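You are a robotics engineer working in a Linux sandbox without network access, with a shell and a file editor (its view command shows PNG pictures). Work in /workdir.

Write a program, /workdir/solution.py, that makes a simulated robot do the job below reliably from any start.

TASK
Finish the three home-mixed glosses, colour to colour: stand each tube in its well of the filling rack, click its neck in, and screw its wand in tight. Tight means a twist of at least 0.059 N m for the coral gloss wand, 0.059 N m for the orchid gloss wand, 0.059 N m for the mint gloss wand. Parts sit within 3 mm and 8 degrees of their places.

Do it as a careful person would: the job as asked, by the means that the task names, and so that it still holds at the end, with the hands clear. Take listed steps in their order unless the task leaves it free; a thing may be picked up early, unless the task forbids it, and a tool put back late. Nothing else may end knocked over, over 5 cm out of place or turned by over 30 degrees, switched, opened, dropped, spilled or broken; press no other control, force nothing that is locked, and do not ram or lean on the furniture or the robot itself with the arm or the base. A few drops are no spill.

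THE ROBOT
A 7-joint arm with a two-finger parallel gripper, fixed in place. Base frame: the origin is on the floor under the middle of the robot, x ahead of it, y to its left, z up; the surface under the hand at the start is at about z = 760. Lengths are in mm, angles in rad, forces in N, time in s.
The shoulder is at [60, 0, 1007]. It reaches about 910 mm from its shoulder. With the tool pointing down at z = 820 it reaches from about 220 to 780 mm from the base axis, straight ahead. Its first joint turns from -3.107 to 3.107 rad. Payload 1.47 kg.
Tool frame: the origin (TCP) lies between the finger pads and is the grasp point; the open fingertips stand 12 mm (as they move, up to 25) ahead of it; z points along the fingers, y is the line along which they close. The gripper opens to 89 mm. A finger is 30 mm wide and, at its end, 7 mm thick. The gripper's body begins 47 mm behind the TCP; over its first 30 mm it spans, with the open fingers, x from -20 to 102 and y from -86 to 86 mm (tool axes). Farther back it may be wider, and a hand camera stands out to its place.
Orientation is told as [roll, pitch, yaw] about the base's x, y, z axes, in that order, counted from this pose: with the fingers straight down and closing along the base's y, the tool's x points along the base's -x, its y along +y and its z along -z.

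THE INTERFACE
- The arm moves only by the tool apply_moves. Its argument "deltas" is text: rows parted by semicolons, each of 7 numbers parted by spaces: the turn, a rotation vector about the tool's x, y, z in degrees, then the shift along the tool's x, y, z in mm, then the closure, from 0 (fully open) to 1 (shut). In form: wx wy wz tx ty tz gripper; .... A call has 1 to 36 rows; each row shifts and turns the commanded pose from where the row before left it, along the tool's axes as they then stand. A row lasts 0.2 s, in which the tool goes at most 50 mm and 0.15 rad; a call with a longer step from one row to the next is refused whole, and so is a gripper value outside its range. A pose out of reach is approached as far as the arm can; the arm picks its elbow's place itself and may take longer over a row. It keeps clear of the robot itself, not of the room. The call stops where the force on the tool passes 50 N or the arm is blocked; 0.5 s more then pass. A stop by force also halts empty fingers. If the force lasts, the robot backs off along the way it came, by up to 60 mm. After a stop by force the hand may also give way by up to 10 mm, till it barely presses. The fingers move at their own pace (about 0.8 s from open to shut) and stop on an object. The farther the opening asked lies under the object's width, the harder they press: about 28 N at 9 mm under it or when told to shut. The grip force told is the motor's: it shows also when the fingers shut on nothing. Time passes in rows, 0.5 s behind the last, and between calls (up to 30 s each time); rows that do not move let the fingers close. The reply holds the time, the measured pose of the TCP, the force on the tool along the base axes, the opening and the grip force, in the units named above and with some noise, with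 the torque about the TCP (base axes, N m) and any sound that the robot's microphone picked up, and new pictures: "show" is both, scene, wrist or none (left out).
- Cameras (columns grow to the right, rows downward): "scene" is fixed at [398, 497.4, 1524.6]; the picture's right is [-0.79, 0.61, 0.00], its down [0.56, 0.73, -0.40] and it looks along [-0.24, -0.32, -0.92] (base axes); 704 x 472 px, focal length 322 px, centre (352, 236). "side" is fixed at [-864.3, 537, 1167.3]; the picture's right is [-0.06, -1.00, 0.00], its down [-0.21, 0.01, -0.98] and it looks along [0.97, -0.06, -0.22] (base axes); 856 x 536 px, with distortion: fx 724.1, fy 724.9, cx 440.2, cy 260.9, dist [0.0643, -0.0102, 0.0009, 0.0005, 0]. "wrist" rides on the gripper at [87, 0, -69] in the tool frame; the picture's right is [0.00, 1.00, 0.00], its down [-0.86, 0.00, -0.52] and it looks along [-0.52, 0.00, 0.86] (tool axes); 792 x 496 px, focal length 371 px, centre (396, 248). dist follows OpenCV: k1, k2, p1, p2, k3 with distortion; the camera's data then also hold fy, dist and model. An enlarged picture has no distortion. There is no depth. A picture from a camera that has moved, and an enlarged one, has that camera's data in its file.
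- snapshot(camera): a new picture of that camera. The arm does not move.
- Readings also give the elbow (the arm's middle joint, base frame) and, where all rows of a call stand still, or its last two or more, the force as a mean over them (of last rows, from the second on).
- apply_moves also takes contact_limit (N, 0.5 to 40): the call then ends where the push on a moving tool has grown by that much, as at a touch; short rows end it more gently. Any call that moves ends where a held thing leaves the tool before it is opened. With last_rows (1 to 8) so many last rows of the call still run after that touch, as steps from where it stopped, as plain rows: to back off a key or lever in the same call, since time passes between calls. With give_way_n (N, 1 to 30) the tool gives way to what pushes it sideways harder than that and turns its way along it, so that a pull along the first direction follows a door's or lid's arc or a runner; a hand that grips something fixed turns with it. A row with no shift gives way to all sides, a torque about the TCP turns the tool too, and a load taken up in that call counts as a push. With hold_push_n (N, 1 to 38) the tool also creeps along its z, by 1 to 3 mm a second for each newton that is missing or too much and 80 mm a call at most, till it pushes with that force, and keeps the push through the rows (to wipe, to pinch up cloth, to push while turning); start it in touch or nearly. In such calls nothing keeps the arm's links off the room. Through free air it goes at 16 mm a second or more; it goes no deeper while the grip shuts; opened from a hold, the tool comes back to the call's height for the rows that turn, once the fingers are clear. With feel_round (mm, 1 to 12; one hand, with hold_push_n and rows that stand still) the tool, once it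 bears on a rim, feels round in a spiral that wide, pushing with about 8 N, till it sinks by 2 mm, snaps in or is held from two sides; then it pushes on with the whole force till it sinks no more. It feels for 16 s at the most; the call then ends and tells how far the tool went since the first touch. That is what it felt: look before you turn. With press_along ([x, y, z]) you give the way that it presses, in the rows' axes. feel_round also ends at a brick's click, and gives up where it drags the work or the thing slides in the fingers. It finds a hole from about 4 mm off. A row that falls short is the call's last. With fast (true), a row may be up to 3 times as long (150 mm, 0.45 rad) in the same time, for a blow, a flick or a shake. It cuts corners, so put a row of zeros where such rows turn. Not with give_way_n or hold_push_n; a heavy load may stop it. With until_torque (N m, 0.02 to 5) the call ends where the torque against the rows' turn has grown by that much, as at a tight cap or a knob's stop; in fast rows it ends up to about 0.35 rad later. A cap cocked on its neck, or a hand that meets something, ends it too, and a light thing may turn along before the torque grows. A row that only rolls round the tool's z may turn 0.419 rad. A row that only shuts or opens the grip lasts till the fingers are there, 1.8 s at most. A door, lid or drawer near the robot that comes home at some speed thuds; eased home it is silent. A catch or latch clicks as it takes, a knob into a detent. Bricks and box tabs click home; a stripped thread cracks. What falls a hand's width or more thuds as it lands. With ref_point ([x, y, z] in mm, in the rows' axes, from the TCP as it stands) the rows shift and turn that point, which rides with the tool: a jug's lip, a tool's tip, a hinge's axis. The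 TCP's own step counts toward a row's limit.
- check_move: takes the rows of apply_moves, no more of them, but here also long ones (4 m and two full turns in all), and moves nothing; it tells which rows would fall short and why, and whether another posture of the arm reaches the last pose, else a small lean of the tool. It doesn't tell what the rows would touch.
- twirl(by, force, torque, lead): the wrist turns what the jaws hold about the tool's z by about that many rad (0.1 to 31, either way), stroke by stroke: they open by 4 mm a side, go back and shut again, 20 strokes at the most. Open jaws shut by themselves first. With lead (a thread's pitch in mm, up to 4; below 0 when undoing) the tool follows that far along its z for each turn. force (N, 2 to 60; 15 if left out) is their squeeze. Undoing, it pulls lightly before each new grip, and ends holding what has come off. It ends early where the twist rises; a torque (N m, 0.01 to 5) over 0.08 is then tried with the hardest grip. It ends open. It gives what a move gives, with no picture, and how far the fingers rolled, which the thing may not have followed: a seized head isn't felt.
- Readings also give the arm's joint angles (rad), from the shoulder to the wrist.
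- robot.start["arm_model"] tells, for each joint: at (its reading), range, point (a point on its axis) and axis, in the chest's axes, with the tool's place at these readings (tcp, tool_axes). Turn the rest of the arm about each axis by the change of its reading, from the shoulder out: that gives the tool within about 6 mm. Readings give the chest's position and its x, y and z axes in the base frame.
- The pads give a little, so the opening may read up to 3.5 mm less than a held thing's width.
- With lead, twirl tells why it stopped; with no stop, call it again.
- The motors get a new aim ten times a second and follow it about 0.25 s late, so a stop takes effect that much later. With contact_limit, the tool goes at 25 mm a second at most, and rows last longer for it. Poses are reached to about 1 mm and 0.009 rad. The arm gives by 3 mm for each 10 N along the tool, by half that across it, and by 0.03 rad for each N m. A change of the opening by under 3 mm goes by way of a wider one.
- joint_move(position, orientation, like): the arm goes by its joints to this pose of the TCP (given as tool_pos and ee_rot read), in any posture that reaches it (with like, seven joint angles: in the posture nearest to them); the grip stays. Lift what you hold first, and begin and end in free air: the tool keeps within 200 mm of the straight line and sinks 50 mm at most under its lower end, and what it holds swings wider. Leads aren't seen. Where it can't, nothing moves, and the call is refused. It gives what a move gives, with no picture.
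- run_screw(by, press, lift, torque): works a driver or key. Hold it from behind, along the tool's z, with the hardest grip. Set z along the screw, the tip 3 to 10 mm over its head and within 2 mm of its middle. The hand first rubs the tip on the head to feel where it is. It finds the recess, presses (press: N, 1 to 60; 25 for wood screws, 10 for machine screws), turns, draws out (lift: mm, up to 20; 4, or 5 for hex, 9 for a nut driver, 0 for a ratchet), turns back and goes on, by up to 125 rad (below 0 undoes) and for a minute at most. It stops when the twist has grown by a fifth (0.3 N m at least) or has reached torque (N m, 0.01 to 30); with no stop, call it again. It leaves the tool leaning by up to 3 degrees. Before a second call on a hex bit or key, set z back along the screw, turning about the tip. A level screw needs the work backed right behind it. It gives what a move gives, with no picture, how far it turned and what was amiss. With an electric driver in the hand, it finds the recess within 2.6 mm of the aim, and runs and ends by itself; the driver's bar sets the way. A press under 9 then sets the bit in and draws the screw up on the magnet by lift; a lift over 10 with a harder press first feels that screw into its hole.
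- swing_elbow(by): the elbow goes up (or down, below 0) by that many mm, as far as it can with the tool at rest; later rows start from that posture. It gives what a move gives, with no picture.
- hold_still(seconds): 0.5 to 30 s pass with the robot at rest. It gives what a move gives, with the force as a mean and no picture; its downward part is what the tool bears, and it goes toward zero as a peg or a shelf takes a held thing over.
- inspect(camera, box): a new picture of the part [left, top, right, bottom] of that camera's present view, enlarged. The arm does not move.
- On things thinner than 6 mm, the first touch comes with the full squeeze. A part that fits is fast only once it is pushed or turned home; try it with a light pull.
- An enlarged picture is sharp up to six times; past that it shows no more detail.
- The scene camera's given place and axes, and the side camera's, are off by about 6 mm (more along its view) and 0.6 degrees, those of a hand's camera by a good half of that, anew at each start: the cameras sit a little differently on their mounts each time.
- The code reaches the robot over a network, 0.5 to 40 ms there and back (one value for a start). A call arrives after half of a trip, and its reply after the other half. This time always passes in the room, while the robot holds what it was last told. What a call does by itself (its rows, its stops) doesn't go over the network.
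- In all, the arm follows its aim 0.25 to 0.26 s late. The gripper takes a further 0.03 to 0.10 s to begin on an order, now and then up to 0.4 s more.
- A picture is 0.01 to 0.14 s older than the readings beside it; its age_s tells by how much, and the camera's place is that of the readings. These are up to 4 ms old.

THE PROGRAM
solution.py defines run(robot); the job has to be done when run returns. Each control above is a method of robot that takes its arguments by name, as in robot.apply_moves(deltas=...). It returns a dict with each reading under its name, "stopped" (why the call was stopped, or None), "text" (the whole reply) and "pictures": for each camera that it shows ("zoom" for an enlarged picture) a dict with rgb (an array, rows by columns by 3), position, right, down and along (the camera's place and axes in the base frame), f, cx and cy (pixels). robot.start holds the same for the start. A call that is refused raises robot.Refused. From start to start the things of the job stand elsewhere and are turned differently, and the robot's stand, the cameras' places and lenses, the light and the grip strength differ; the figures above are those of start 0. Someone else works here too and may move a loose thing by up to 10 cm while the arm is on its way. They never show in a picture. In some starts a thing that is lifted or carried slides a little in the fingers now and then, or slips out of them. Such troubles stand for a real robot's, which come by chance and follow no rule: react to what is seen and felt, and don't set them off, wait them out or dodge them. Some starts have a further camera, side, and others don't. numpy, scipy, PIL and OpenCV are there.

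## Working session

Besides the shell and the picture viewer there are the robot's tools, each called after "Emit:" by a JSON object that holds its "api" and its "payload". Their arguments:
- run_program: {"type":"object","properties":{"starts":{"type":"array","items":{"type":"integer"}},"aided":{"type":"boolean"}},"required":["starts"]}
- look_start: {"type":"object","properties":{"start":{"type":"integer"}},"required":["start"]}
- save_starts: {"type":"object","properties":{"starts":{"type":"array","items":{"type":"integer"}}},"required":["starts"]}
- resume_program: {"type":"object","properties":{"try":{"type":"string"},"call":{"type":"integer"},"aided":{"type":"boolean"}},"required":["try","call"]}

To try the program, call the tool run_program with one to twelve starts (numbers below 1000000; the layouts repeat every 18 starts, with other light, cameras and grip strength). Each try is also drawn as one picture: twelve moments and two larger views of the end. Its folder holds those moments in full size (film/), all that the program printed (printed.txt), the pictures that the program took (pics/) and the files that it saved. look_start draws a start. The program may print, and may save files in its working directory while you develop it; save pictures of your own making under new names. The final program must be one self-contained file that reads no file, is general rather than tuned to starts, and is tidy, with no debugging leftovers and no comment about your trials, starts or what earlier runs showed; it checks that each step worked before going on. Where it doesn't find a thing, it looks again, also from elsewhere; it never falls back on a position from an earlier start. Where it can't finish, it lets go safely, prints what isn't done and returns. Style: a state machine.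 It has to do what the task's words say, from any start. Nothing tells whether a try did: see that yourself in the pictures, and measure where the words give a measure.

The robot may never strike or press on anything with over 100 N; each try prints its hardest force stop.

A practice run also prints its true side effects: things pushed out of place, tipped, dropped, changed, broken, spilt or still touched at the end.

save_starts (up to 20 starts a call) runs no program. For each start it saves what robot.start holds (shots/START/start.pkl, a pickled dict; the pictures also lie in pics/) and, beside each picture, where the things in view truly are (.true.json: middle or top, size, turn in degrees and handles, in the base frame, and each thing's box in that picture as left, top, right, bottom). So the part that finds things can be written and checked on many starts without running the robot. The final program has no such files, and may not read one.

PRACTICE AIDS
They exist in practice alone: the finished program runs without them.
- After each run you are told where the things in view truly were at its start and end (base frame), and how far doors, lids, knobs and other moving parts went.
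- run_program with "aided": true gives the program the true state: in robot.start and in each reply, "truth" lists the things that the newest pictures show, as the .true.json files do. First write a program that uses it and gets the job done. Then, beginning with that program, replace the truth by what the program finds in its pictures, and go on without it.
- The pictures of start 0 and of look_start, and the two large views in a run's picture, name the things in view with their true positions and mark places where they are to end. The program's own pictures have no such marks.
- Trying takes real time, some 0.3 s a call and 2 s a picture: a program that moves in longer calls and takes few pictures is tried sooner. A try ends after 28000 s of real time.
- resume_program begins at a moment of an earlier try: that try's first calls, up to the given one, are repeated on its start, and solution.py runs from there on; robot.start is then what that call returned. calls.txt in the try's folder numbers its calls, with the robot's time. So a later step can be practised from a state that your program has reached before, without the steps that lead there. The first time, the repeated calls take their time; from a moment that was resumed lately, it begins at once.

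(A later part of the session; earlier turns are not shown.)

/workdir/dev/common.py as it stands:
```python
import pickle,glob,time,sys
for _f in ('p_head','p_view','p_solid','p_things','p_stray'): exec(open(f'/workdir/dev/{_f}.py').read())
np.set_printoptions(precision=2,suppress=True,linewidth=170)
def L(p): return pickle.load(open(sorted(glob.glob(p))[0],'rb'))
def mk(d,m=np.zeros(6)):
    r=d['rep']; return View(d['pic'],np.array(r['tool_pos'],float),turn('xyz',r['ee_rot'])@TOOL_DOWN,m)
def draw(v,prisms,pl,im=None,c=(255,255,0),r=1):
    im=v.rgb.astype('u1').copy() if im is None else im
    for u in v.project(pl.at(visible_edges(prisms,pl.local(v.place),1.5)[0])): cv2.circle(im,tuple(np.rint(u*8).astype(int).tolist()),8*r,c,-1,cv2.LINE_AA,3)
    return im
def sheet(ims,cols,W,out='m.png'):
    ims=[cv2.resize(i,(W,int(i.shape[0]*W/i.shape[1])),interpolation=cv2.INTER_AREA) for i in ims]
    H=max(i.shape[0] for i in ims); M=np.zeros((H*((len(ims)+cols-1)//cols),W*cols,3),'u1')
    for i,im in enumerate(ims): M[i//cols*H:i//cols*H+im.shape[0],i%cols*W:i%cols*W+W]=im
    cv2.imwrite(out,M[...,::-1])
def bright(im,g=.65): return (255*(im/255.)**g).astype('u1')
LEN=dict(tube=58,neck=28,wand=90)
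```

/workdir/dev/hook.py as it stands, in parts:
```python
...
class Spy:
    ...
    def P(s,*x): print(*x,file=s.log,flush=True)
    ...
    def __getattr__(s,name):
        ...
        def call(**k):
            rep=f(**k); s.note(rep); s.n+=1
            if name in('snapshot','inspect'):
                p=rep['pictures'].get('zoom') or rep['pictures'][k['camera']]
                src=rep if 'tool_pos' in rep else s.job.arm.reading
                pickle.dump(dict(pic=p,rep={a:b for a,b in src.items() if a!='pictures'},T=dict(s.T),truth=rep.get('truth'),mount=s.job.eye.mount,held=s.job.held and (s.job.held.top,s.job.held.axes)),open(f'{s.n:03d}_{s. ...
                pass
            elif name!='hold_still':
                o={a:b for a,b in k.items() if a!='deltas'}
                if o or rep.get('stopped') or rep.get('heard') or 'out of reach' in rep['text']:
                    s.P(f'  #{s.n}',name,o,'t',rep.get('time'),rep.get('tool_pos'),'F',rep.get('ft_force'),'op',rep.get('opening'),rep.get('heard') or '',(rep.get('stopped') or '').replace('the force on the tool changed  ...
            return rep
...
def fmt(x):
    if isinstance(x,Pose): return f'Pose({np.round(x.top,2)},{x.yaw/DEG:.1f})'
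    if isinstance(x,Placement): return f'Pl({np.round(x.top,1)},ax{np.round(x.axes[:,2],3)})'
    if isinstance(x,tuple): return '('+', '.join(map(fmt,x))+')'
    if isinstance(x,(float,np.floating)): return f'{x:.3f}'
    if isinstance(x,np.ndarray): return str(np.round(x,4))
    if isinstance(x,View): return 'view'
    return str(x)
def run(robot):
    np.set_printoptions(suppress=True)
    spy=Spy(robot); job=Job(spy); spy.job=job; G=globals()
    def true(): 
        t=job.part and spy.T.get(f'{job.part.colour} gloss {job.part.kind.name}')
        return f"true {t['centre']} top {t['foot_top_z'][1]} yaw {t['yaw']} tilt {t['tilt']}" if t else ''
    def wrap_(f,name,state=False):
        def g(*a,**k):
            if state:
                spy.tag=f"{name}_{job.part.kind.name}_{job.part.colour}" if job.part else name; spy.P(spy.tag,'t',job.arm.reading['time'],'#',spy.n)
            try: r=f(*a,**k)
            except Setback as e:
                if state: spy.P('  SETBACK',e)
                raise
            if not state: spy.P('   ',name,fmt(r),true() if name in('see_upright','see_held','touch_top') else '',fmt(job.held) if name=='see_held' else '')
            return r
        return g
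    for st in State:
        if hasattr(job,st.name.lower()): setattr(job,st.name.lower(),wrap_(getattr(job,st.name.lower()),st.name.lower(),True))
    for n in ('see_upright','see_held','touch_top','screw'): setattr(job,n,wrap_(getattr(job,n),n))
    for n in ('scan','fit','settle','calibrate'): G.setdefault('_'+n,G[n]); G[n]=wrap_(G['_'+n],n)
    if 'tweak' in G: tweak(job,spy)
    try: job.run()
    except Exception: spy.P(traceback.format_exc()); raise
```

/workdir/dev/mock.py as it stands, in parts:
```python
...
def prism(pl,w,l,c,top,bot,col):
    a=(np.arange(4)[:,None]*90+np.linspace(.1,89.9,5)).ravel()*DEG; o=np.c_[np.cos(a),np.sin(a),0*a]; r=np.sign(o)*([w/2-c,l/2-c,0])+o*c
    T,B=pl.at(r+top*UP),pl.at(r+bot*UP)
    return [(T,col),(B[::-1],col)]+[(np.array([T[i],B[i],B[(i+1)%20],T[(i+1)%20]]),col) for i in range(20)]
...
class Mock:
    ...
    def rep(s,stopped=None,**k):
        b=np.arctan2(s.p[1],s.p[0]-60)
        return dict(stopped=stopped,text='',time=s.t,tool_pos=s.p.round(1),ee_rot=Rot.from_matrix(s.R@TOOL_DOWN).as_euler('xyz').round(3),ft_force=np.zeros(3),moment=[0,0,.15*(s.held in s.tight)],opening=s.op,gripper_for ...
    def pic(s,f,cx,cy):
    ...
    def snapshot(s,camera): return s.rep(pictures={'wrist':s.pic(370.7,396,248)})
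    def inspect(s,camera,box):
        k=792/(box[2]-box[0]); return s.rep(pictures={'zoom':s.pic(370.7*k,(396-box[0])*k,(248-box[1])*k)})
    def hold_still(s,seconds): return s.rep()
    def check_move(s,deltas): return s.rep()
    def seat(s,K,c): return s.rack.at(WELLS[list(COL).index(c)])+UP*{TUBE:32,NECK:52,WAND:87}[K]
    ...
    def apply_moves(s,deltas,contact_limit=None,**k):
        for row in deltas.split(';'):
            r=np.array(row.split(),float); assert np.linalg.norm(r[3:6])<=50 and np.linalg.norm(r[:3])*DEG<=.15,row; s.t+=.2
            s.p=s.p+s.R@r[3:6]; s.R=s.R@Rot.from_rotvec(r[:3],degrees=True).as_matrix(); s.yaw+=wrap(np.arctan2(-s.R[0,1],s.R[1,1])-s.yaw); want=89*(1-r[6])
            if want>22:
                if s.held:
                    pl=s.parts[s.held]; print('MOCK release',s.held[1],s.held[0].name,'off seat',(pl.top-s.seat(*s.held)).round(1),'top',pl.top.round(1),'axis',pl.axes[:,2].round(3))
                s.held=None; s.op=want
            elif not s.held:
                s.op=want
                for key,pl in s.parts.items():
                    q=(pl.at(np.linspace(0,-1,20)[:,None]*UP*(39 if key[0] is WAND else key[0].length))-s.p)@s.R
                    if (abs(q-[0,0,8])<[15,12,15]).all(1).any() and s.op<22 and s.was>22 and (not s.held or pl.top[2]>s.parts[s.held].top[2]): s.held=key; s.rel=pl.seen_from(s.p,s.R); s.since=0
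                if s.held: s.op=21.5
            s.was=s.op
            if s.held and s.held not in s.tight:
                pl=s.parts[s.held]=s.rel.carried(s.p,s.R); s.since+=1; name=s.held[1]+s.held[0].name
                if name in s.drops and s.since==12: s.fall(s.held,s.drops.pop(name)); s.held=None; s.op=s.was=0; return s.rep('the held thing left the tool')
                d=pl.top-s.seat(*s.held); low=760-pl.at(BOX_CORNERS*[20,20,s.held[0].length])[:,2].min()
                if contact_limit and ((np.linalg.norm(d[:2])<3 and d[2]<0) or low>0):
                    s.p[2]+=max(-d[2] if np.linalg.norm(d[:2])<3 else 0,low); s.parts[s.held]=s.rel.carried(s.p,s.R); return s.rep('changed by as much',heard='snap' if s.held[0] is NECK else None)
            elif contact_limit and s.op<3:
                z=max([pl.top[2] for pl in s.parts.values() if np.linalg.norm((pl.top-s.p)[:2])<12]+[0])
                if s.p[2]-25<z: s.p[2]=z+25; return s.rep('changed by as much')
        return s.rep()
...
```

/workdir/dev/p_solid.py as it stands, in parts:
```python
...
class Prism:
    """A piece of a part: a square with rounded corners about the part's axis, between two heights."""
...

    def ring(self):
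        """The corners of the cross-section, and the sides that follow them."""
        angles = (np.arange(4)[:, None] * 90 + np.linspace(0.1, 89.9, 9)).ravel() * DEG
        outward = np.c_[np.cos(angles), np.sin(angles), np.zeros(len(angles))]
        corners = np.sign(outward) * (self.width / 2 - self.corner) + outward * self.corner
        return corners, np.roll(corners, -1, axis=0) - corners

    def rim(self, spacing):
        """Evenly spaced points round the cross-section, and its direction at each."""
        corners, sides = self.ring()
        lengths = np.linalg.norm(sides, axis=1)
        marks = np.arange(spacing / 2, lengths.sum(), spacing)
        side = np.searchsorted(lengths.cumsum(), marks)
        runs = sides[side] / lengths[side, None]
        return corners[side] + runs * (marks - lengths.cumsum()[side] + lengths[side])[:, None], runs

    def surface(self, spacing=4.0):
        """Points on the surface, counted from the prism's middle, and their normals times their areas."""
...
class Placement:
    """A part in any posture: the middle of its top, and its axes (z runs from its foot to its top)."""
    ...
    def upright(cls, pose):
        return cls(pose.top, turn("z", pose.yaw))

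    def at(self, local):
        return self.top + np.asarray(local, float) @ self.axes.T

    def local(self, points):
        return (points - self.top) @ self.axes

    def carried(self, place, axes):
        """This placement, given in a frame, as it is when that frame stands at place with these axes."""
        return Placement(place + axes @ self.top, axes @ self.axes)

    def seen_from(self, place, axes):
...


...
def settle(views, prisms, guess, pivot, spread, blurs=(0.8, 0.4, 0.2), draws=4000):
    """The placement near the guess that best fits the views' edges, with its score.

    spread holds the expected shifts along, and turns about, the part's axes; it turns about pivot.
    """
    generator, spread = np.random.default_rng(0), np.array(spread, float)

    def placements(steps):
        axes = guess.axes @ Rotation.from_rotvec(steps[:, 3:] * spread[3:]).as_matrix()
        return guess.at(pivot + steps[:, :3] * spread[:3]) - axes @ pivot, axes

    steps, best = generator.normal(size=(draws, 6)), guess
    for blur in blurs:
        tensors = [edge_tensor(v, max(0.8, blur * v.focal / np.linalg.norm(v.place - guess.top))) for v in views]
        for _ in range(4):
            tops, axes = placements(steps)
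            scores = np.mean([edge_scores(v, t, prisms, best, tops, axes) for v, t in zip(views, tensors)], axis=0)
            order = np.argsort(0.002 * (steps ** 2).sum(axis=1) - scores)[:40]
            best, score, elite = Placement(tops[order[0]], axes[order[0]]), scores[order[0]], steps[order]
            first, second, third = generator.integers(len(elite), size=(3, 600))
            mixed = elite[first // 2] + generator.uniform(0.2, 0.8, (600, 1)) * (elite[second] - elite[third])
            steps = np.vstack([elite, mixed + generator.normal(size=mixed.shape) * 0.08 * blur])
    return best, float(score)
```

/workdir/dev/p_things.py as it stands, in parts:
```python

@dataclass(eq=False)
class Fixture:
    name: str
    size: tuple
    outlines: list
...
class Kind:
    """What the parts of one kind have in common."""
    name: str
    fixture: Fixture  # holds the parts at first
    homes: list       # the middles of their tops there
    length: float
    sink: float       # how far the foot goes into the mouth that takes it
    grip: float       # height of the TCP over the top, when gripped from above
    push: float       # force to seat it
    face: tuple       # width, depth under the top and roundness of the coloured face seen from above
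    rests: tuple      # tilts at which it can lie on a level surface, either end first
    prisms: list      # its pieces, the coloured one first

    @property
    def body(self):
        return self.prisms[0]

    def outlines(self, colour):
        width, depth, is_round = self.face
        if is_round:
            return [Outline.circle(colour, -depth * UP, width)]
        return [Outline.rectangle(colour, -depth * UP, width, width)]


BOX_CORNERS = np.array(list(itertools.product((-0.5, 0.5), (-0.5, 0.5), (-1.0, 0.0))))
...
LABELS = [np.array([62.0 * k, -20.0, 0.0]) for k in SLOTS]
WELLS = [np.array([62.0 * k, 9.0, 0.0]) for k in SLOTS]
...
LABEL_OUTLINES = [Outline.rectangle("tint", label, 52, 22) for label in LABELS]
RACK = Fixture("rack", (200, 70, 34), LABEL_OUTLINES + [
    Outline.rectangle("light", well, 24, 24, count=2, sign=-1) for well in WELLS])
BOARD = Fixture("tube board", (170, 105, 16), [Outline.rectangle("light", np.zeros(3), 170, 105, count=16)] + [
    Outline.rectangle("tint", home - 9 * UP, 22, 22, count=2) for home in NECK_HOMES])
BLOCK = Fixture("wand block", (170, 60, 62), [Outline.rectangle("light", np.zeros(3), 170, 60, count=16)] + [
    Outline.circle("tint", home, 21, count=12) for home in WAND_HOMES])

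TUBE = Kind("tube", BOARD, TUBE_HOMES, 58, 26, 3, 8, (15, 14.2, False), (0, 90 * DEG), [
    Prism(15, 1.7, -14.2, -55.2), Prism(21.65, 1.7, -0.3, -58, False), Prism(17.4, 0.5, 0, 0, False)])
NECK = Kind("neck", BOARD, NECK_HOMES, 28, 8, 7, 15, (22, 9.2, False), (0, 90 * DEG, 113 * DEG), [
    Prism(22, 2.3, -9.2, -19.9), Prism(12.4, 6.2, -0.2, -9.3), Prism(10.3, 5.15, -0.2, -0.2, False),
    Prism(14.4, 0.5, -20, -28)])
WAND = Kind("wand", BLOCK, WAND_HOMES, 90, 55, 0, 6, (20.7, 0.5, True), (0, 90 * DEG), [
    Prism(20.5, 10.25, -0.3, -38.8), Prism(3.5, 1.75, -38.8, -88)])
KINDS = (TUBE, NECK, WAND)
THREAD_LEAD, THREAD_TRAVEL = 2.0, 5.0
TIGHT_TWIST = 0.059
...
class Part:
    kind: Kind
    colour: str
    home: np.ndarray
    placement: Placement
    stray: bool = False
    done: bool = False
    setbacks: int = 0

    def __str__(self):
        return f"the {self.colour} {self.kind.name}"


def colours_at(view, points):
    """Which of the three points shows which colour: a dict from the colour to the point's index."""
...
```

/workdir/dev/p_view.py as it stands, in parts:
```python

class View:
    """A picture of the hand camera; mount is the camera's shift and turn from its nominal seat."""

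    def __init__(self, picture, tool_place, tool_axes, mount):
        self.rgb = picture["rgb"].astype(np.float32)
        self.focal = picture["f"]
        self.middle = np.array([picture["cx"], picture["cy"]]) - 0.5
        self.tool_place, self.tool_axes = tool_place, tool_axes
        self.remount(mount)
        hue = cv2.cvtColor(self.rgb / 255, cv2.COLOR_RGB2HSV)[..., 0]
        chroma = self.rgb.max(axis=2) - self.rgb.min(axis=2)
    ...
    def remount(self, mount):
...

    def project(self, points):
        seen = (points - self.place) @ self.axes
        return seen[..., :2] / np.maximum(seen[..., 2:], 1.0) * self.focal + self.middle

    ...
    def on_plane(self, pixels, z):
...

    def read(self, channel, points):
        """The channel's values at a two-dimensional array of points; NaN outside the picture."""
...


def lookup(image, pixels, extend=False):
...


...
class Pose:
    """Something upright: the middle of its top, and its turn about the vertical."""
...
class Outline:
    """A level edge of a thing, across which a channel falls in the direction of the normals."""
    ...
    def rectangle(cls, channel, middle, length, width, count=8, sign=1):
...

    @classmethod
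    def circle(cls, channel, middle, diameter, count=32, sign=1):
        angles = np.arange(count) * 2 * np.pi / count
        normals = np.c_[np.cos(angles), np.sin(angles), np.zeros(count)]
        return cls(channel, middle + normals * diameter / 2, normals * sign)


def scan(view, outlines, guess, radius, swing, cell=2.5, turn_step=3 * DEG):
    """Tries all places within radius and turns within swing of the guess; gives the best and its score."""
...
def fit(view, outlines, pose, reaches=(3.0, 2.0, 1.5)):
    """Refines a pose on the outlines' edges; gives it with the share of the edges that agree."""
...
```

Emit:
{"api": "run_program", "payload": {"starts": [0], "aided": true}}

```text
start 0: the program crashed; ended at 54 s after 22 calls; force stops 0; side effects: none; picture: runs/014_start0/film.png
truly, at the start (base frame, mm): coral gloss tube middle [126.0, 585.0, 795.0], turned -19.0 degrees; orchid gloss tube middle [179.0, 567.0, 795.0], turned -19.0 degrees; mint gloss tube middle [73.0, 603.0, 795.0], turned -19.0 degrees; coral gloss neck middle [161.0, 514.0, 782.0], turned -19.0 degrees; coral gloss wand middle [453.0, 295.0, 815.0], turned -38.0 degrees; orchid gloss neck middle [55.0, 550.0, 782.0], turned -19.0 degrees; orchid gloss wand middle [540.0, 224.0, 815.0], turned -38.0 degrees; mint gloss neck middle [108.0, 532.0, 782.0], turned -19.0 degrees; mint gloss wand middle [497.0, 259.0, 815.0], turned -38.0 degrees; tube board middle [117.0, 558.0, 768.0], turned -19.0 degrees; filling rack middle [322.0, 393.0, 777.0], turned -45.0 degrees
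truly, at the end (base frame, mm): coral gloss tube middle [126.0, 585.0, 795.0], turned -19.0 degrees; orchid gloss tube middle [179.0, 567.0, 795.0], turned -19.0 degrees; mint gloss tube middle [73.0, 603.0, 795.0], turned -19.0 degrees; coral gloss neck middle [161.0, 514.0, 782.0], turned -19.0 degrees; coral gloss wand middle [453.0, 295.0, 815.0], turned -38.0 degrees; orchid gloss neck middle [55.0, 550.0, 782.0], turned -19.0 degrees; orchid gloss wand middle [540.0, 224.0, 815.0], turned -38.0 degrees; mint gloss neck middle [108.0, 532.0, 782.0], turned -19.0 degrees; mint gloss wand middle [497.0, 259.0, 815.0], turned -38.0 degrees; tube board middle [117.0, 558.0, 768.0], turned -19.0 degrees; peach mini lip gloss middle [337.0, 639.0, 767.0], turned 6.0 degrees; swatch tile middle [123.0, 838.0, 763.0], turned -42.0 degrees; peach mini lip gloss wand middle [335.0, 655.0, 767.0], turned 6.0 degrees; filling rack middle [322.0, 393.0, 777.0], turned -45.0 degrees; pink mini lip gloss middle [352.0, 640.0, 766.0], turned 6.0 degrees; pink mini lip gloss wand middle [350.0, 652.0, 766.0], turned 6.0 degrees
34.0], 'yaw': -45.0, 'tilt': 0, 'foot_top_z': [760.0, 794.0]}, {'name': 'pink mini lip gloss wand', 'centre': [350.0, 652.0, 766.0], 'size': [13.0, 13.0, 53.0], 'yaw': 6.0, 'tilt': 90, 'foot_top_z': [760.0, 773.0]}]}
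0 57 True [ 60.1 559.9 960.5] [ 1.58  0.09 -0.01  2.55 -0.   -0.49  0.  ] 6.3
0 0 True [ 60.2 560.  960. ] [ 1.54  0.3   0.04  1.67 -0.01  1.16  0.01] 8.9
0 -33 False [ 60.3 559.2 960.1] [ 1.57  1.06 -0.02  0.43  0.02  2.17 -0.01] 10.5
0 57 True [ 60.2 559.5 959.7] [ 1.74  0.09 -0.17  2.55 -0.01 -0.49  0.02] 14.0
90 57 True [ 60.4 559.6 959.7] [ 0.31  1.46  1.65  1.59 -0.51  1.32 -1.31] 18.6
90 -33 True [ 60.4 559.6 959.8] [ 0.95  0.73  1.22  1.56 -1.15  1.72 -0.87] 22.2
-90 -33 False [ 59.9 559.7 958.9] [ 1.54  1.16  0.81  0.35 -0.91  2.29 -0.31] 24.9
-90 57 True [ 60.1 559.2 960.2] [ 1.43  0.63  0.68  1.53 -1.19  1.78  2.3 ] 30.1
45 57 True [ 60.  560.1 960.6] [ 0.59  0.62  0.72  1.76 -2.25 -0.69  1.25] 35.3
45 -33 False [ 60.7 558.8 959.6] [ 1.58  1.06 -0.26  0.44 -2.84 -1.59  2.26] 37.7
0 0 False [ 61.2 557.1 960.4] [ 1.57  1.07 -0.27  0.41 -2.81 -1.61  2.08] 38.7
jm [ 61.2 557.6 960.5] [ 0.87  0.33  0.76  1.76 -0.16  1.07 -0.87] 44.3
time: 44.3
tool_pos: [61.2, 557.6, 960.5]
ee_rot: [0.009, 0.107, -0.61]
ft_force: [-0.1, -0.5, 0.0]
moment: [0.02, 0.02, 0.01]
opening: 88.8
gripper_force: 0.1
joint angles: [0.871, 0.326, 0.759, 1.765, -0.162, 1.07, -0.866]
elbow: [118.9, 125.7, 1272.0]
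chest position: [0.1, -0.0, 1006.9]
chest axes: [[1.0, 0.0, 0.0], [0.0, 1.0, 0.0], [0.0, 0.0, 1.0]]
0 57 True [ 61.8 559.3 960.3] [ 1.48  0.06  0.1   2.14  3.06  0.05 -3.07] 47.7
0 0 False [ 59.2 557.5 960.7] [ 1.41  1.09  0.86  0.51  2.38 -1.63 -2.92] 50.4
0 57 False [ 59.1 556.6 960.2] [ 1.58  1.1   0.6   0.45  2.35 -1.66 -1.59] 53.3
20 20 False [ 57.9 554.8 960.4] [ 1.58  1.08  0.6   0.49  2.34 -1.65 -1.51] 54.1
Traceback (most recent call last):
  File "solution.py", line 377, in run
    r=robot.joint_move(position=list(a.measured_place),orientation=list(a.reading['ee_rot']),like=like); a.reading=r; J('jm')
Refused: it found no way there; nothing moved
```

```bash
cd /workdir; head -5 runs/014_start0/printed.txt | sed "s/'truth'.*//" | cut -c1-900
```

```text
start [ 60.6 560.  961. ] [ 1.62  0.3  -0.06  1.67  0.02  1.16 -0.01] 3.6
CHK [60, 560, 900] -1.57 0 True {'stopped': None, 'text': 'every row is in reach', 'every row is in reach': '', 
CHK [60, 860, 900] -1.57 0 False {'stopped': None, 'text': 'would fall short: row 1 (row 1: the arm is stretched; short by 162.0 mm and 0.0 rad; no clear posture reaches the last pose from here)', 'would fall short': 'row 1 (row 1: the arm is stretched; short by 162.0 mm and 0.0 rad; no clear posture reaches the last pose from here)', 
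CHK [60, 560, 900] -1.57 1.0 True {'stopped': None, 'text': 'every row is in reach', 'every row is in reach': '', 
CHK [60, 560, 900] 1.53 0.0 True {'stopped': None, 'text': 'every row is in reach', 'every row is in reach': '', 
```

```bash
cd /workdir; mkdir -p dev/old; cp dev/p_*.py dev/old/
cat > dev/p_head.py <<'E'
"""Finish three lip glosses: tube into its well, neck clicked in, wand screwed tight.

Lengths are in mm, angles in rad, forces in N. Places are in the base frame unless noted.
"""
import itertools
from dataclasses import dataclass
from enum import Enum, auto
from typing import NamedTuple

import cv2
import numpy as np
from scipy.optimize import least_squares
from scipy.spatial.transform import Rotation

UP = np.array([0.0, 0.0, 1.0])
DEG = np.pi / 180

# The middle and half width of each colour's hue, in degrees.
HUES = {"coral": (10.0, 8.0), "orchid": (285.0, 20.0), "mint": (152.0, 25.0)}


class Setback(Exception):
    """A step did not work out; the state machine looks again and retries."""


def turn(axis, angle):
    return Rotation.from_euler(axis, angle).as_matrix()


def wrap(angle, period=2 * np.pi):
    return (angle + period / 2) % period - period / 2


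def at_height(point, z):
    return np.array([point[0], point[1], z], float)


def ring(radius, count):
    angles = np.arange(count) * 2 * np.pi / count
    return radius * np.c_[np.cos(angles), np.sin(angles), np.zeros(count)]


def lattice(xs, ys, zs, spacing):
    """Points that fill a box, given by its extent along each axis."""
    marks = [np.linspace(low, high, int(np.ceil((high - low) / spacing)) + 1) for low, high in (xs, ys, zs)]
    return np.array(list(itertools.product(*marks)))
E
cat > dev/p_arm.py <<'E'


# ---------------------------------------------------------------- The robot

TOOL_DOWN = np.diag([-1.0, 1.0, -1.0])
CAMERA_PLACE = np.array([86.65, 0.0, -69.3])
CAMERA_AXES = Rotation.from_euler("zy", [90, -31.13], degrees=True).as_matrix()
FINGER_REACH, FULL_OPENING, OPEN_WIDTH = 24.5, 89.0, 38.0

# The room that the hand takes up, in the tool frame, between OPEN_WIDTH and its grip on a part.
HALF_HAND = np.vstack([
    lattice((-15, 15), (11, 26), (-19, FINGER_REACH), 8),  # pad
    lattice((-8, 8), (26, 33), (-19, 16), 8),              # back of the finger
    lattice((-15, 15), (11, 39), (-47, -19), 15),          # knuckle
    lattice((-7, 7), (39, 72), (-70, -36), 15),            # outer link
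    lattice((-27, 27), (0, 53), (-100, -47), 18),          # palm
    lattice((-42, 42), (0, 54), (-250, -100), 22),         # wrist
    lattice((-60, -35), (0, 18), (-126, -85), 18),         # housing on the back
    lattice((75, 112), (0, 15), (-103, -64), 15)])         # camera
HAND = np.vstack([HALF_HAND, HALF_HAND * [1, -1, 1]])


def tool_axes(yaw, lean=0.0):
    """Fingers down, turned by yaw, then leant about the closing line, towards the camera's side."""
    return turn("z", yaw) @ TOOL_DOWN @ turn("y", lean)


class Stance(NamedTuple):
    """A pose of the tool with its closing line level."""
    place: np.ndarray
    yaw: float
    lean: float

    @property
    def axes(self):
        return tool_axes(self.yaw, self.lean)

    def raised(self, by):
        return self._replace(place=self.place + by * UP)

    def towards(self, other, share):
        return Stance(*(mine + share * (theirs - mine) for mine, theirs in zip(self, other)))

    def steps_to(self, other, step, swing=0.12):
        """Evenly spaced stances up to the other one, at most step and swing apart."""
        count = 1 + int(max(np.linalg.norm(other.place - self.place) / step,
                            np.hypot(other.yaw - self.yaw, other.lean - self.lean) / swing))
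        return [self.towards(other, k / count) for k in range(1, count + 1)]


class Arm:
    """Moves the tool between stances and tracks the commanded pose."""

    SHOULDER = np.array([60.0, 0.0, 1007.0])
    WRIST_BACK, WRIST_OFFSET, LONGEST_STRETCH = 247.0, 76.0, 630.0

    def __init__(self, robot):
        self.robot = robot
        self.reading = robot.start
        self.closure = 0.0
        self.sounds = ""
        self.adopt_measured_pose()

    @property
    def stance(self):
        return Stance(self.place, self.yaw, self.lean)

    @property
    def measured_place(self):
        return np.array(self.reading["tool_pos"], float)

    @property
    def measured_axes(self):
        return turn("xyz", self.reading["ee_rot"]) @ TOOL_DOWN

    @property
    def holds_a_part(self):
        return self.closure == 1.0 and 18 < self.reading["opening"] < 25

    @property
    def contorted(self):
        joints = self.reading["joint angles"]
        return abs(joints[2]) > 0.6 or abs(joints[4]) > 2.0 or joints[5] < 0

    def adopt_measured_pose(self):
        self.place, self.axes = self.measured_place, self.measured_axes
        joints = self.reading["joint angles"]
        winding = joints[0] + joints[2] * np.cos(joints[1]) - joints[6] - np.pi
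        self.yaw = winding + wrap(np.arctan2(-self.axes[0, 1], self.axes[1, 1]) - winding)
        self.lean = np.arctan2(self.axes[2, 0], -self.axes[2, 2])

    def blend_in_measured_pose(self, share=0.35):
        self.place = self.place + share * (self.measured_place - self.place)
        error = Rotation.from_matrix(self.axes.T @ self.measured_axes).as_rotvec()
        self.axes = self.axes @ Rotation.from_rotvec(share * error).as_matrix()

    def bearing(self, point):
        return np.arctan2(point[1] - self.SHOULDER[1], point[0] - self.SHOULDER[0])

    def easy_yaw(self, point, yaw=None, period=2 * np.pi):
        """The yaw (or its equivalent) that keeps the last joint nearest to its middle."""
        middle = self.bearing(point) - np.pi
        return middle if yaw is None else middle + wrap(yaw - middle, period)

    def reaches(self, stance):
        """A quick estimate: within reach, and clear of the wrist's limits and of its straight posture."""
        along = stance.axes[:, 2]
        wrist = stance.place - self.WRIST_BACK * along - self.SHOULDER
        axial = wrist @ along
        radial = np.linalg.norm(wrist - axial * along) - self.WRIST_OFFSET
        outward, sideways, _ = along @ turn("z", self.bearing(stance.place))
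        return (200 < np.hypot(axial, radial) < self.LONGEST_STRETCH and outward < max(0.45, 0.8 * abs(sideways))
                and abs(stance.yaw - self.easy_yaw(stance.place)) < 135 * DEG)

    def rows_through(self, stances):
        """The rows that lead through these stances, and the axes with which they end."""
        rows, place, axes = [], self.place, self.axes
        for stance in stances:
            spin = Rotation.from_matrix(axes.T @ stance.axes).as_rotvec(degrees=True)
            rows.append([*spin, *(axes.T @ (stance.place - place)), self.closure])
            place, axes = stance.place, stance.axes
        return rows

    @staticmethod
    def as_text(rows):
        return "; ".join(" ".join(f"{value:.4f}" for value in row) for row in rows)

    def can_follow(self, route):
        """Asks the robot whether it can go through these stances."""
        stances = [s for a, b in zip([self.stance] + route, route) for s in a.steps_to(b, 1000, 2.0)]
        return "fall short" not in self.robot.check_move(deltas=self.as_text(self.rows_through(stances)))["text"]

    def send(self, rows, **options):
        """Runs the rows; True if all of them ran."""
        for first in range(0, len(rows), 36):
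            self.reading = self.robot.apply_moves(deltas=self.as_text(rows[first:first + 36]), **options)
            self.sounds += str(self.reading.get("heard") or "")
            if self.reading["stopped"] or "out of reach" in self.reading["text"]:
                return False
        return True

    def still_rows(self, count):
        return [[0.0] * 6 + [self.closure]] * count

    def move(self, place, yaw=None, lean=None, step=40.0, settle=1, **options):
        """A straight move; True if it went all the way."""
        start = self.stance
        end = Stance(np.array(place, float), self.yaw if yaw is None else yaw, self.lean if lean is None else lean)
        squaring = int(Rotation.from_matrix(self.axes.T @ start.axes).magnitude() > 0.025)
        rows = self.rows_through([start] * squaring + start.steps_to(end, step))
        guarded = "contact_limit" in options
        if self.send(rows + self.still_rows(0 if guarded else settle), **options):
            (self.place, self.yaw, self.lean), self.axes = end, end.axes
            if settle and np.linalg.norm(self.reading["ft_force"]) < 2:
                self.blend_in_measured_pose()
            return True
        if guarded and "changed by as much" in str(self.reading["stopped"]):
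            line = (end.place - start.place) / np.linalg.norm(end.place - start.place)
            self.place = self.place + line * ((self.measured_place - self.place) @ line)
        else:
            self.adopt_measured_pose()
        return False

    def go(self, place, yaw=None, lean=None, **options):
        """A move through free air, which has to arrive."""
        if not self.move(place, yaw, lean, **options):
            raise Setback(f"the move stopped short ({self.reading['stopped'] or 'out of reach'})")

    def follow(self, route, step=40.0):
        for stance in route:
            self.go(*stance, step=step, settle=2 if stance is route[-1] else 0)

    def straighten(self, height):
        """Goes by the joints to the plain posture with the elbow up, from and to free air at this height."""
        bearing = self.bearing(self.place)
        place = at_height(self.SHOULDER + 480 * turn("z", bearing)[:, 0], height)
        self.move(at_height(self.place, max(self.place[2], height - 60)), settle=0)
        self.move(place, settle=0)
        self.reading = self.robot.joint_move(position=place.tolist(), orientation=[0, 0, float(wrap(bearing - np.pi))],
                                             like=[float(bearing), 0.1, 0, 1.8, 0, 1.2, 0])
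        self.adopt_measured_pose()

    def set_opening(self, width):
        self.closure = float(np.clip(1 - width / FULL_OPENING, 0, 1))
        self.send(self.still_rows(1))

    def press(self, force, seconds=2.0):
        """Pushes straight down with this force, giving way to the sides."""
        down = [round(float(value), 4) for value in self.axes.T @ -UP]
        self.send(self.still_rows(round(seconds / 0.2)), hold_push_n=force, press_along=down, give_way_n=1)
        self.adopt_measured_pose()

    def twirl(self, **options):
        self.reading = self.robot.twirl(**options)
        self.adopt_measured_pose()

    def mean_twist(self, readings=8):
        return np.mean([self.robot.hold_still(seconds=0.5)["moment"][2] for _ in range(readings)])


class Eye:
    """Takes pictures with the hand camera."""

    OVERHEAD_LEAN, AIM_SLOPE = 22.6 * DEG, -0.15

    def __init__(self, robot, arm):
        self.robot, self.arm = robot, arm
        self.mount = np.zeros(6)
        self.frame = robot.start["pictures"]["wrist"]

    def look(self, point=None, radius=None):
        """A picture of the whole view, or an enlarged one of all within radius of a point."""
        self.arm.reading = self.robot.hold_still(seconds=0.5)
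        if radius is None:
            picture = self.robot.snapshot(camera="wrist")["pictures"]["wrist"]
        else:
            whole = View(self.frame, self.arm.measured_place, self.arm.measured_axes, self.mount)
            limits = np.array(whole.rgb.shape[1::-1])
            half = limits / 2 * min(1.0, 2 * radius * whole.scale_at(point) / limits[1])
            middle = np.clip(whole.project(point), half, limits - half)
            box = [int(value) for value in (*(middle - half), *(middle + half))]
            picture = self.robot.inspect(camera="wrist", box=box)["pictures"]["zoom"]
        return View(picture, self.arm.measured_place, self.arm.measured_axes, self.mount)

    def vantage(self, point, yaw, lean, distance):
        """The stance from which the point is seen at this distance, clear of the fingers."""
        ray = CAMERA_AXES @ np.array([0, self.AIM_SLOPE, 1]) / np.hypot(self.AIM_SLOPE, 1)
        return Stance(point - tool_axes(yaw, lean) @ (CAMERA_PLACE + self.mount[:3] + distance * ray), yaw, lean)
E
python - <<'E'
def sub(f,*pairs):
    s=open(f).read()
    for a,b in pairs:
        assert a in s,(f,a); s=s.replace(a,b)
    open(f,'w').write(s)
sub('/workdir/dev/p_arm.py',('''the rows that lead''','''the rows that lead''') if False else ('"""The rows that lead through these stances, and the axes with which they end."""','"""The rows that lead through these stances."""'))
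sub('/workdir/dev/p_view.py',
('\n\nclass View:','\n\n# ---------------------------------------------------------------- Seeing upright things\n\nclass View:'),
('''    def project(self, points):''','''    def scale_at(self, point):
        return self.focal / np.linalg.norm(point - self.place)

    def project(self, points):'''),
('''        angles = np.arange(count) * 2 * np.pi / count
        normals = np.c_[np.cos(angles), np.sin(angles), np.zeros(count)]
        return cls(channel, middle + normals * diameter / 2, normals * sign)''','''        return cls(channel, middle + ring(diameter / 2, count), ring(1, count))'''),
('diameter, count=32, sign=1)','diameter, count=32)'))
sub('/workdir/dev/p_solid.py',
('\n\n@dataclass\nclass Prism:','\n\n# ---------------------------------------------------------------- Seeing parts in any posture\n\n@dataclass\nclass Prism:'),
('def ring(self)','def section(self)'),('self.ring()','self.section()'),
('blur * v.focal / np.linalg.norm(v.place - guess.top)','blur * v.scale_at(guess.top)'),
('''    def at(self, local):
        return self.top + np.asarray(local, float) @ self.axes.T
''','''    @property
    def pose(self):
        return Pose(self.top, np.arctan2(self.axes[1, 0], self.axes[0, 0]))

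    @property
    def tilt(self):
        return np.arccos(np.clip(self.axes[2, 2], -1, 1))

    def at(self, local):
        return self.top + np.asarray(local, float) @ self.axes.T
'''))
sub('/workdir/dev/p_things.py',
('\n\n@dataclass(eq=False)\nclass Fixture:','\n\n# ---------------------------------------------------------------- The things\n\n@dataclass(eq=False)\nclass Fixture:'),
('''    grip: float       # height of the TCP over the top, when gripped from above
    push: float       # force to seat it
''','''    slack: float      # how far short of that it may be let go
    waist: tuple      # from and to which depth under its top it is gripped
'''),
('''    def outlines(self, colour):''','''    @property
    def middle(self):
        return -self.length / 2 * UP

    @property
    def hull(self):
        return lattice((-11, 11), (-11, 11), (-self.length, 0), 22)

    def outlines(self, colour):'''),
('58, 26, 3, 8,','58, 26, 12, (0, 22),'),('28, 8, 7, 15,','28, 8, 4, (9.2, 17.8),'),('90, 55, 0, 6,','90, 55, 2, (0, 25),'),
('''    home: np.ndarray
    placement: Placement
    stray: bool = False
''','''    home: np.ndarray
    placement: Placement  # as last known
    holder: Fixture       # None while it is in the hand or astray
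    handled: bool = False
'''))
E
cat > dev/p_stray.py <<'E'


def colour_map(view, colour, known):
    """From -1 to 1 per pixel: how surely it shows this colour. Known things (sets of points) count for nothing."""
    values = view.channels[colour]
    ground = np.median(values)
    image = np.clip(4 * (values - ground) / max(np.percentile(values, 99.8) - ground, 50) - 1.3, -1, 1)
    covered = np.zeros(image.shape, np.uint8)
    for points in known:
        cv2.fillConvexPoly(covered, cv2.convexHull(np.rint(view.project(points)).astype(np.int32)), 1)
    return np.where(covered, np.minimum(image, 0), image).astype(np.float32)


def without_gaps(image, size):
    return cv2.morphologyEx(image, cv2.MORPH_CLOSE, np.ones((int(size) | 1,) * 2))


def patches(view, colour, known, near):
    """The middles of the patches of a colour that could be a part, at the height of near, the nearest first."""
    scale = view.scale_at(near)
    shown = without_gaps(colour_map(view, colour, known), 6 * scale) > 0.2
    shown = cv2.morphologyEx(shown.astype(np.uint8), cv2.MORPH_OPEN, np.ones((int(4 * scale) | 1,) * 2))
    _, _, stats, middles = cv2.connectedComponentsWithStats(shown)
    areas = stats[1:, cv2.CC_STAT_AREA] / scale ** 2
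    points = view.on_plane(middles[1:][(60 < areas) & (areas < 2000)], near[2])
    return sorted(points, key=lambda point: np.linalg.norm(point - near))


def cover(views, maps, prism, middles, axes):
    """For each placement of a prism about its middle: how much colour its outline holds."""
    points, normals = prism.surface()
    world, outward = middles[:, None] + points @ axes.transpose(0, 2, 1), normals @ axes.transpose(0, 2, 1)
    total = 0.0
    for view, image in zip(views, maps):
        toward = (view.place - middles) / np.linalg.norm(view.place - middles, axis=1, keepdims=True)
        areas = np.maximum((outward * toward[:, None]).sum(axis=2), 0)
        total = total + (areas * np.nan_to_num(lookup(image, view.project(world)))).sum(axis=1)
    return total


def fill_colour(views, maps, prism, span, tilt):
    """The middle, along a span, and the axes with which a prism best fills the colour; tilt may be None."""
    generator, draws = np.random.default_rng(0), 4000
    middles = np.linspace(*span, draws) + 4 * generator.normal(size=(draws, 3))
    free = np.array([1, 1, 1] if tilt is None else [1, 0, 0])
    angles = generator.uniform(0, 2 * np.pi, (draws, 3)) * free + [0, tilt or 0, 0]
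    for scale in np.geomspace(1, 0.05, 10):
        elite = np.argsort(-cover(views, maps, prism, middles, turn("ZYZ", angles)))[:40].repeat(20)
        steps = generator.normal(size=(len(elite), 6)) * scale * (np.arange(len(elite)) % 20 > 0)[:, None]
        middles, angles = middles[elite] + 4 * steps[:, :3], angles[elite] + 0.35 * free * steps[:, 3:]
    return middles[0], turn("ZYZ", angles[0])


def find_placement(views, kind, colour, known, span):
    """The placement of a part that lies anyhow near a span (two points), and how well its edges fit."""
    maps = [without_gaps(colour_map(view, colour, known), 10 * view.scale_at(span[0])) for view in views]
    spread = np.array([2.0, 2.0, 3.0, 0.07, 0.07, 0.0 if kind.is_round else 0.12])

    def either_end(middle, axes, pivot, share, blurs):
        return [settle(views, kind.prisms, Placement(middle - ends @ pivot, ends), pivot, share * spread, blurs, 2500)
                for ends in (axes, axes @ turn("x", np.pi))]

    fits = []
    for tilt in (*kind.rests, None):
        middle, axes = fill_colour(views, maps, kind.body, span, tilt)
        fits += either_end(middle, axes, (kind.body.top + kind.body.bottom) / 2 * UP, 1.0, (1.2, 0.6, 0.3))
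    best, _ = max(fits, key=lambda found: found[1])
    return max(either_end(best.at(kind.middle), best.axes, kind.middle, 0.15, (0.5, 0.3)), key=lambda found: found[1])
E
python - <<'E'
def sub(f,*pairs):
    s=open(f).read()
    for a,b in pairs:
        assert a in s,(f,a); s=s.replace(a,b)
    open(f,'w').write(s)
sub('/workdir/dev/p_things.py',
('''    face: tuple       # width, depth under the top and roundness of the coloured face seen from above
''',''),
('''    @property
    def middle(self):''','''    @property
    def is_round(self):
        return self.body.corner == self.body.width / 2

    @property
    def middle(self):'''),
('''        width, depth, is_round = self.face
        if is_round:
            return [Outline.circle(colour, -depth * UP, width)]
        return [Outline.rectangle(colour, -depth * UP, width, width)]
''','''        """The coloured face, as seen from above."""
        if self.is_round:
            return [Outline.circle(colour, self.body.top * UP, self.body.width)]
        return [Outline.rectangle(colour, self.body.top * UP, self.body.width, self.body.width)]
'''),
(' (15, 14.2, False),',''),(' (22, 9.2, False),',''),(' (20.7, 0.5, True),',''),('Prism(20.5, 10.25, -0.3','Prism(20.6, 10.3, -0.4'))
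E
cat > dev/p_plan.py <<'E'


class Relief:
    """The heights of things (sets of points) on the ground, each widened by a margin."""

    CELL, CELLS = 2.0, 1200

    def __init__(self, ground, things, margin):
        heights = np.full((self.CELLS, self.CELLS), ground, np.float32)
        for points in sorted(things, key=lambda thing: thing[:, 2].max()):
            cv2.fillConvexPoly(heights, cv2.convexHull(self.cells(points)), max(ground, points[:, 2].max()))
        size = 2 * round(margin / self.CELL) + 1
        self.heights = cv2.dilate(heights, cv2.getStructuringElement(cv2.MORPH_ELLIPSE, (size, size)))

    def cells(self, points):
        return np.clip(np.rint(points[:, :2] / self.CELL) + self.CELLS // 2, 0, self.CELLS - 1).astype(np.int32)

    def clearance(self, stance, shape=HAND):
        """How far a shape, given in the tool frame, could sink from this stance."""
        points = stance.place + shape @ stance.axes.T
        columns, rows = self.cells(points).T
        return (points[:, 2] - self.heights[rows, columns]).min()

    def route(self, start, end, shape=HAND, gap=12.0):
        """Stances that lead up, across and down; a strong lean is taken or given up on the spot."""
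        level = [start, *(s._replace(lean=np.clip(s.lean, -15 * DEG, 25 * DEG)) for s in (start, end)), end]
        height = gap + max(s.place[2] - self.clearance(s, shape)
                           for a, b in zip(level, level[1:]) for s in [a, *a.steps_to(b, 10)])
        stances = [start] + [s.raised(max(0.0, height - s.place[2])) for s in level] + [end]
        return [b for a, b in zip(stances, stances[1:])
                if np.linalg.norm(np.hstack(b) - np.hstack(a)) > 1e-6] or [end]


class Scene:
    """What is known of the table."""

    CLUTTER = 30.0  # height allowed for the other things that lie about

    def __init__(self):
        self.table = 760.0
        self.poses = {}   # of the fixtures
        self.slots = {}   # colour -> its place on the rack
        self.parts = []

    def put(self, fixture, pose):
        """Notes a fixture's pose; what it holds goes along."""
        for part in self.parts:
            if part.holder is fixture:
                old, new = Placement.upright(self.poses[fixture]), Placement.upright(pose)
                part.placement = part.placement.seen_from(old.top, old.axes).carried(new.top, new.axes)
        self.poses[fixture] = pose

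    def home(self, part):
        pose = self.poses[part.kind.fixture]
        return Pose(pose.at(part.home), pose.yaw)

    def seat(self, part):
        """The part's pose once it is set into its well, or into the part before it."""
        rack = self.poses[RACK]
        mouth = Pose(rack.at(WELLS[self.slots[part.colour]]), rack.yaw)
        for other in self.parts:
            if other.colour == part.colour and other.done:
                mouth = other.placement.pose
        return Pose(mouth.top + (part.kind.length - part.kind.sink) * UP, mouth.yaw)

    def free_spots(self):
        """Points on the table in front of the rack."""
        return self.poses[RACK].at([[along, -ahead, -RACK.size[2]] for ahead in (105, 85) for along in (0, 70, -70)])

    def things(self, without=None):
        return ([pose.at(BOX_CORNERS * fixture.size) for fixture, pose in self.poses.items()]
                + [part.placement.at(part.kind.hull) for part in self.parts if part is not without])

    def skyline(self, without=None):
        return Relief(self.table + self.CLUTTER, self.things(without), 8)

    def lookalikes(self, part):
        """The other things of the job that have the part's colour."""
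        label = LABELS[self.slots[part.colour]]
        things = [self.poses[RACK].at(label + lattice((-29, 29), (-16, 14), (0, 0), 60)),
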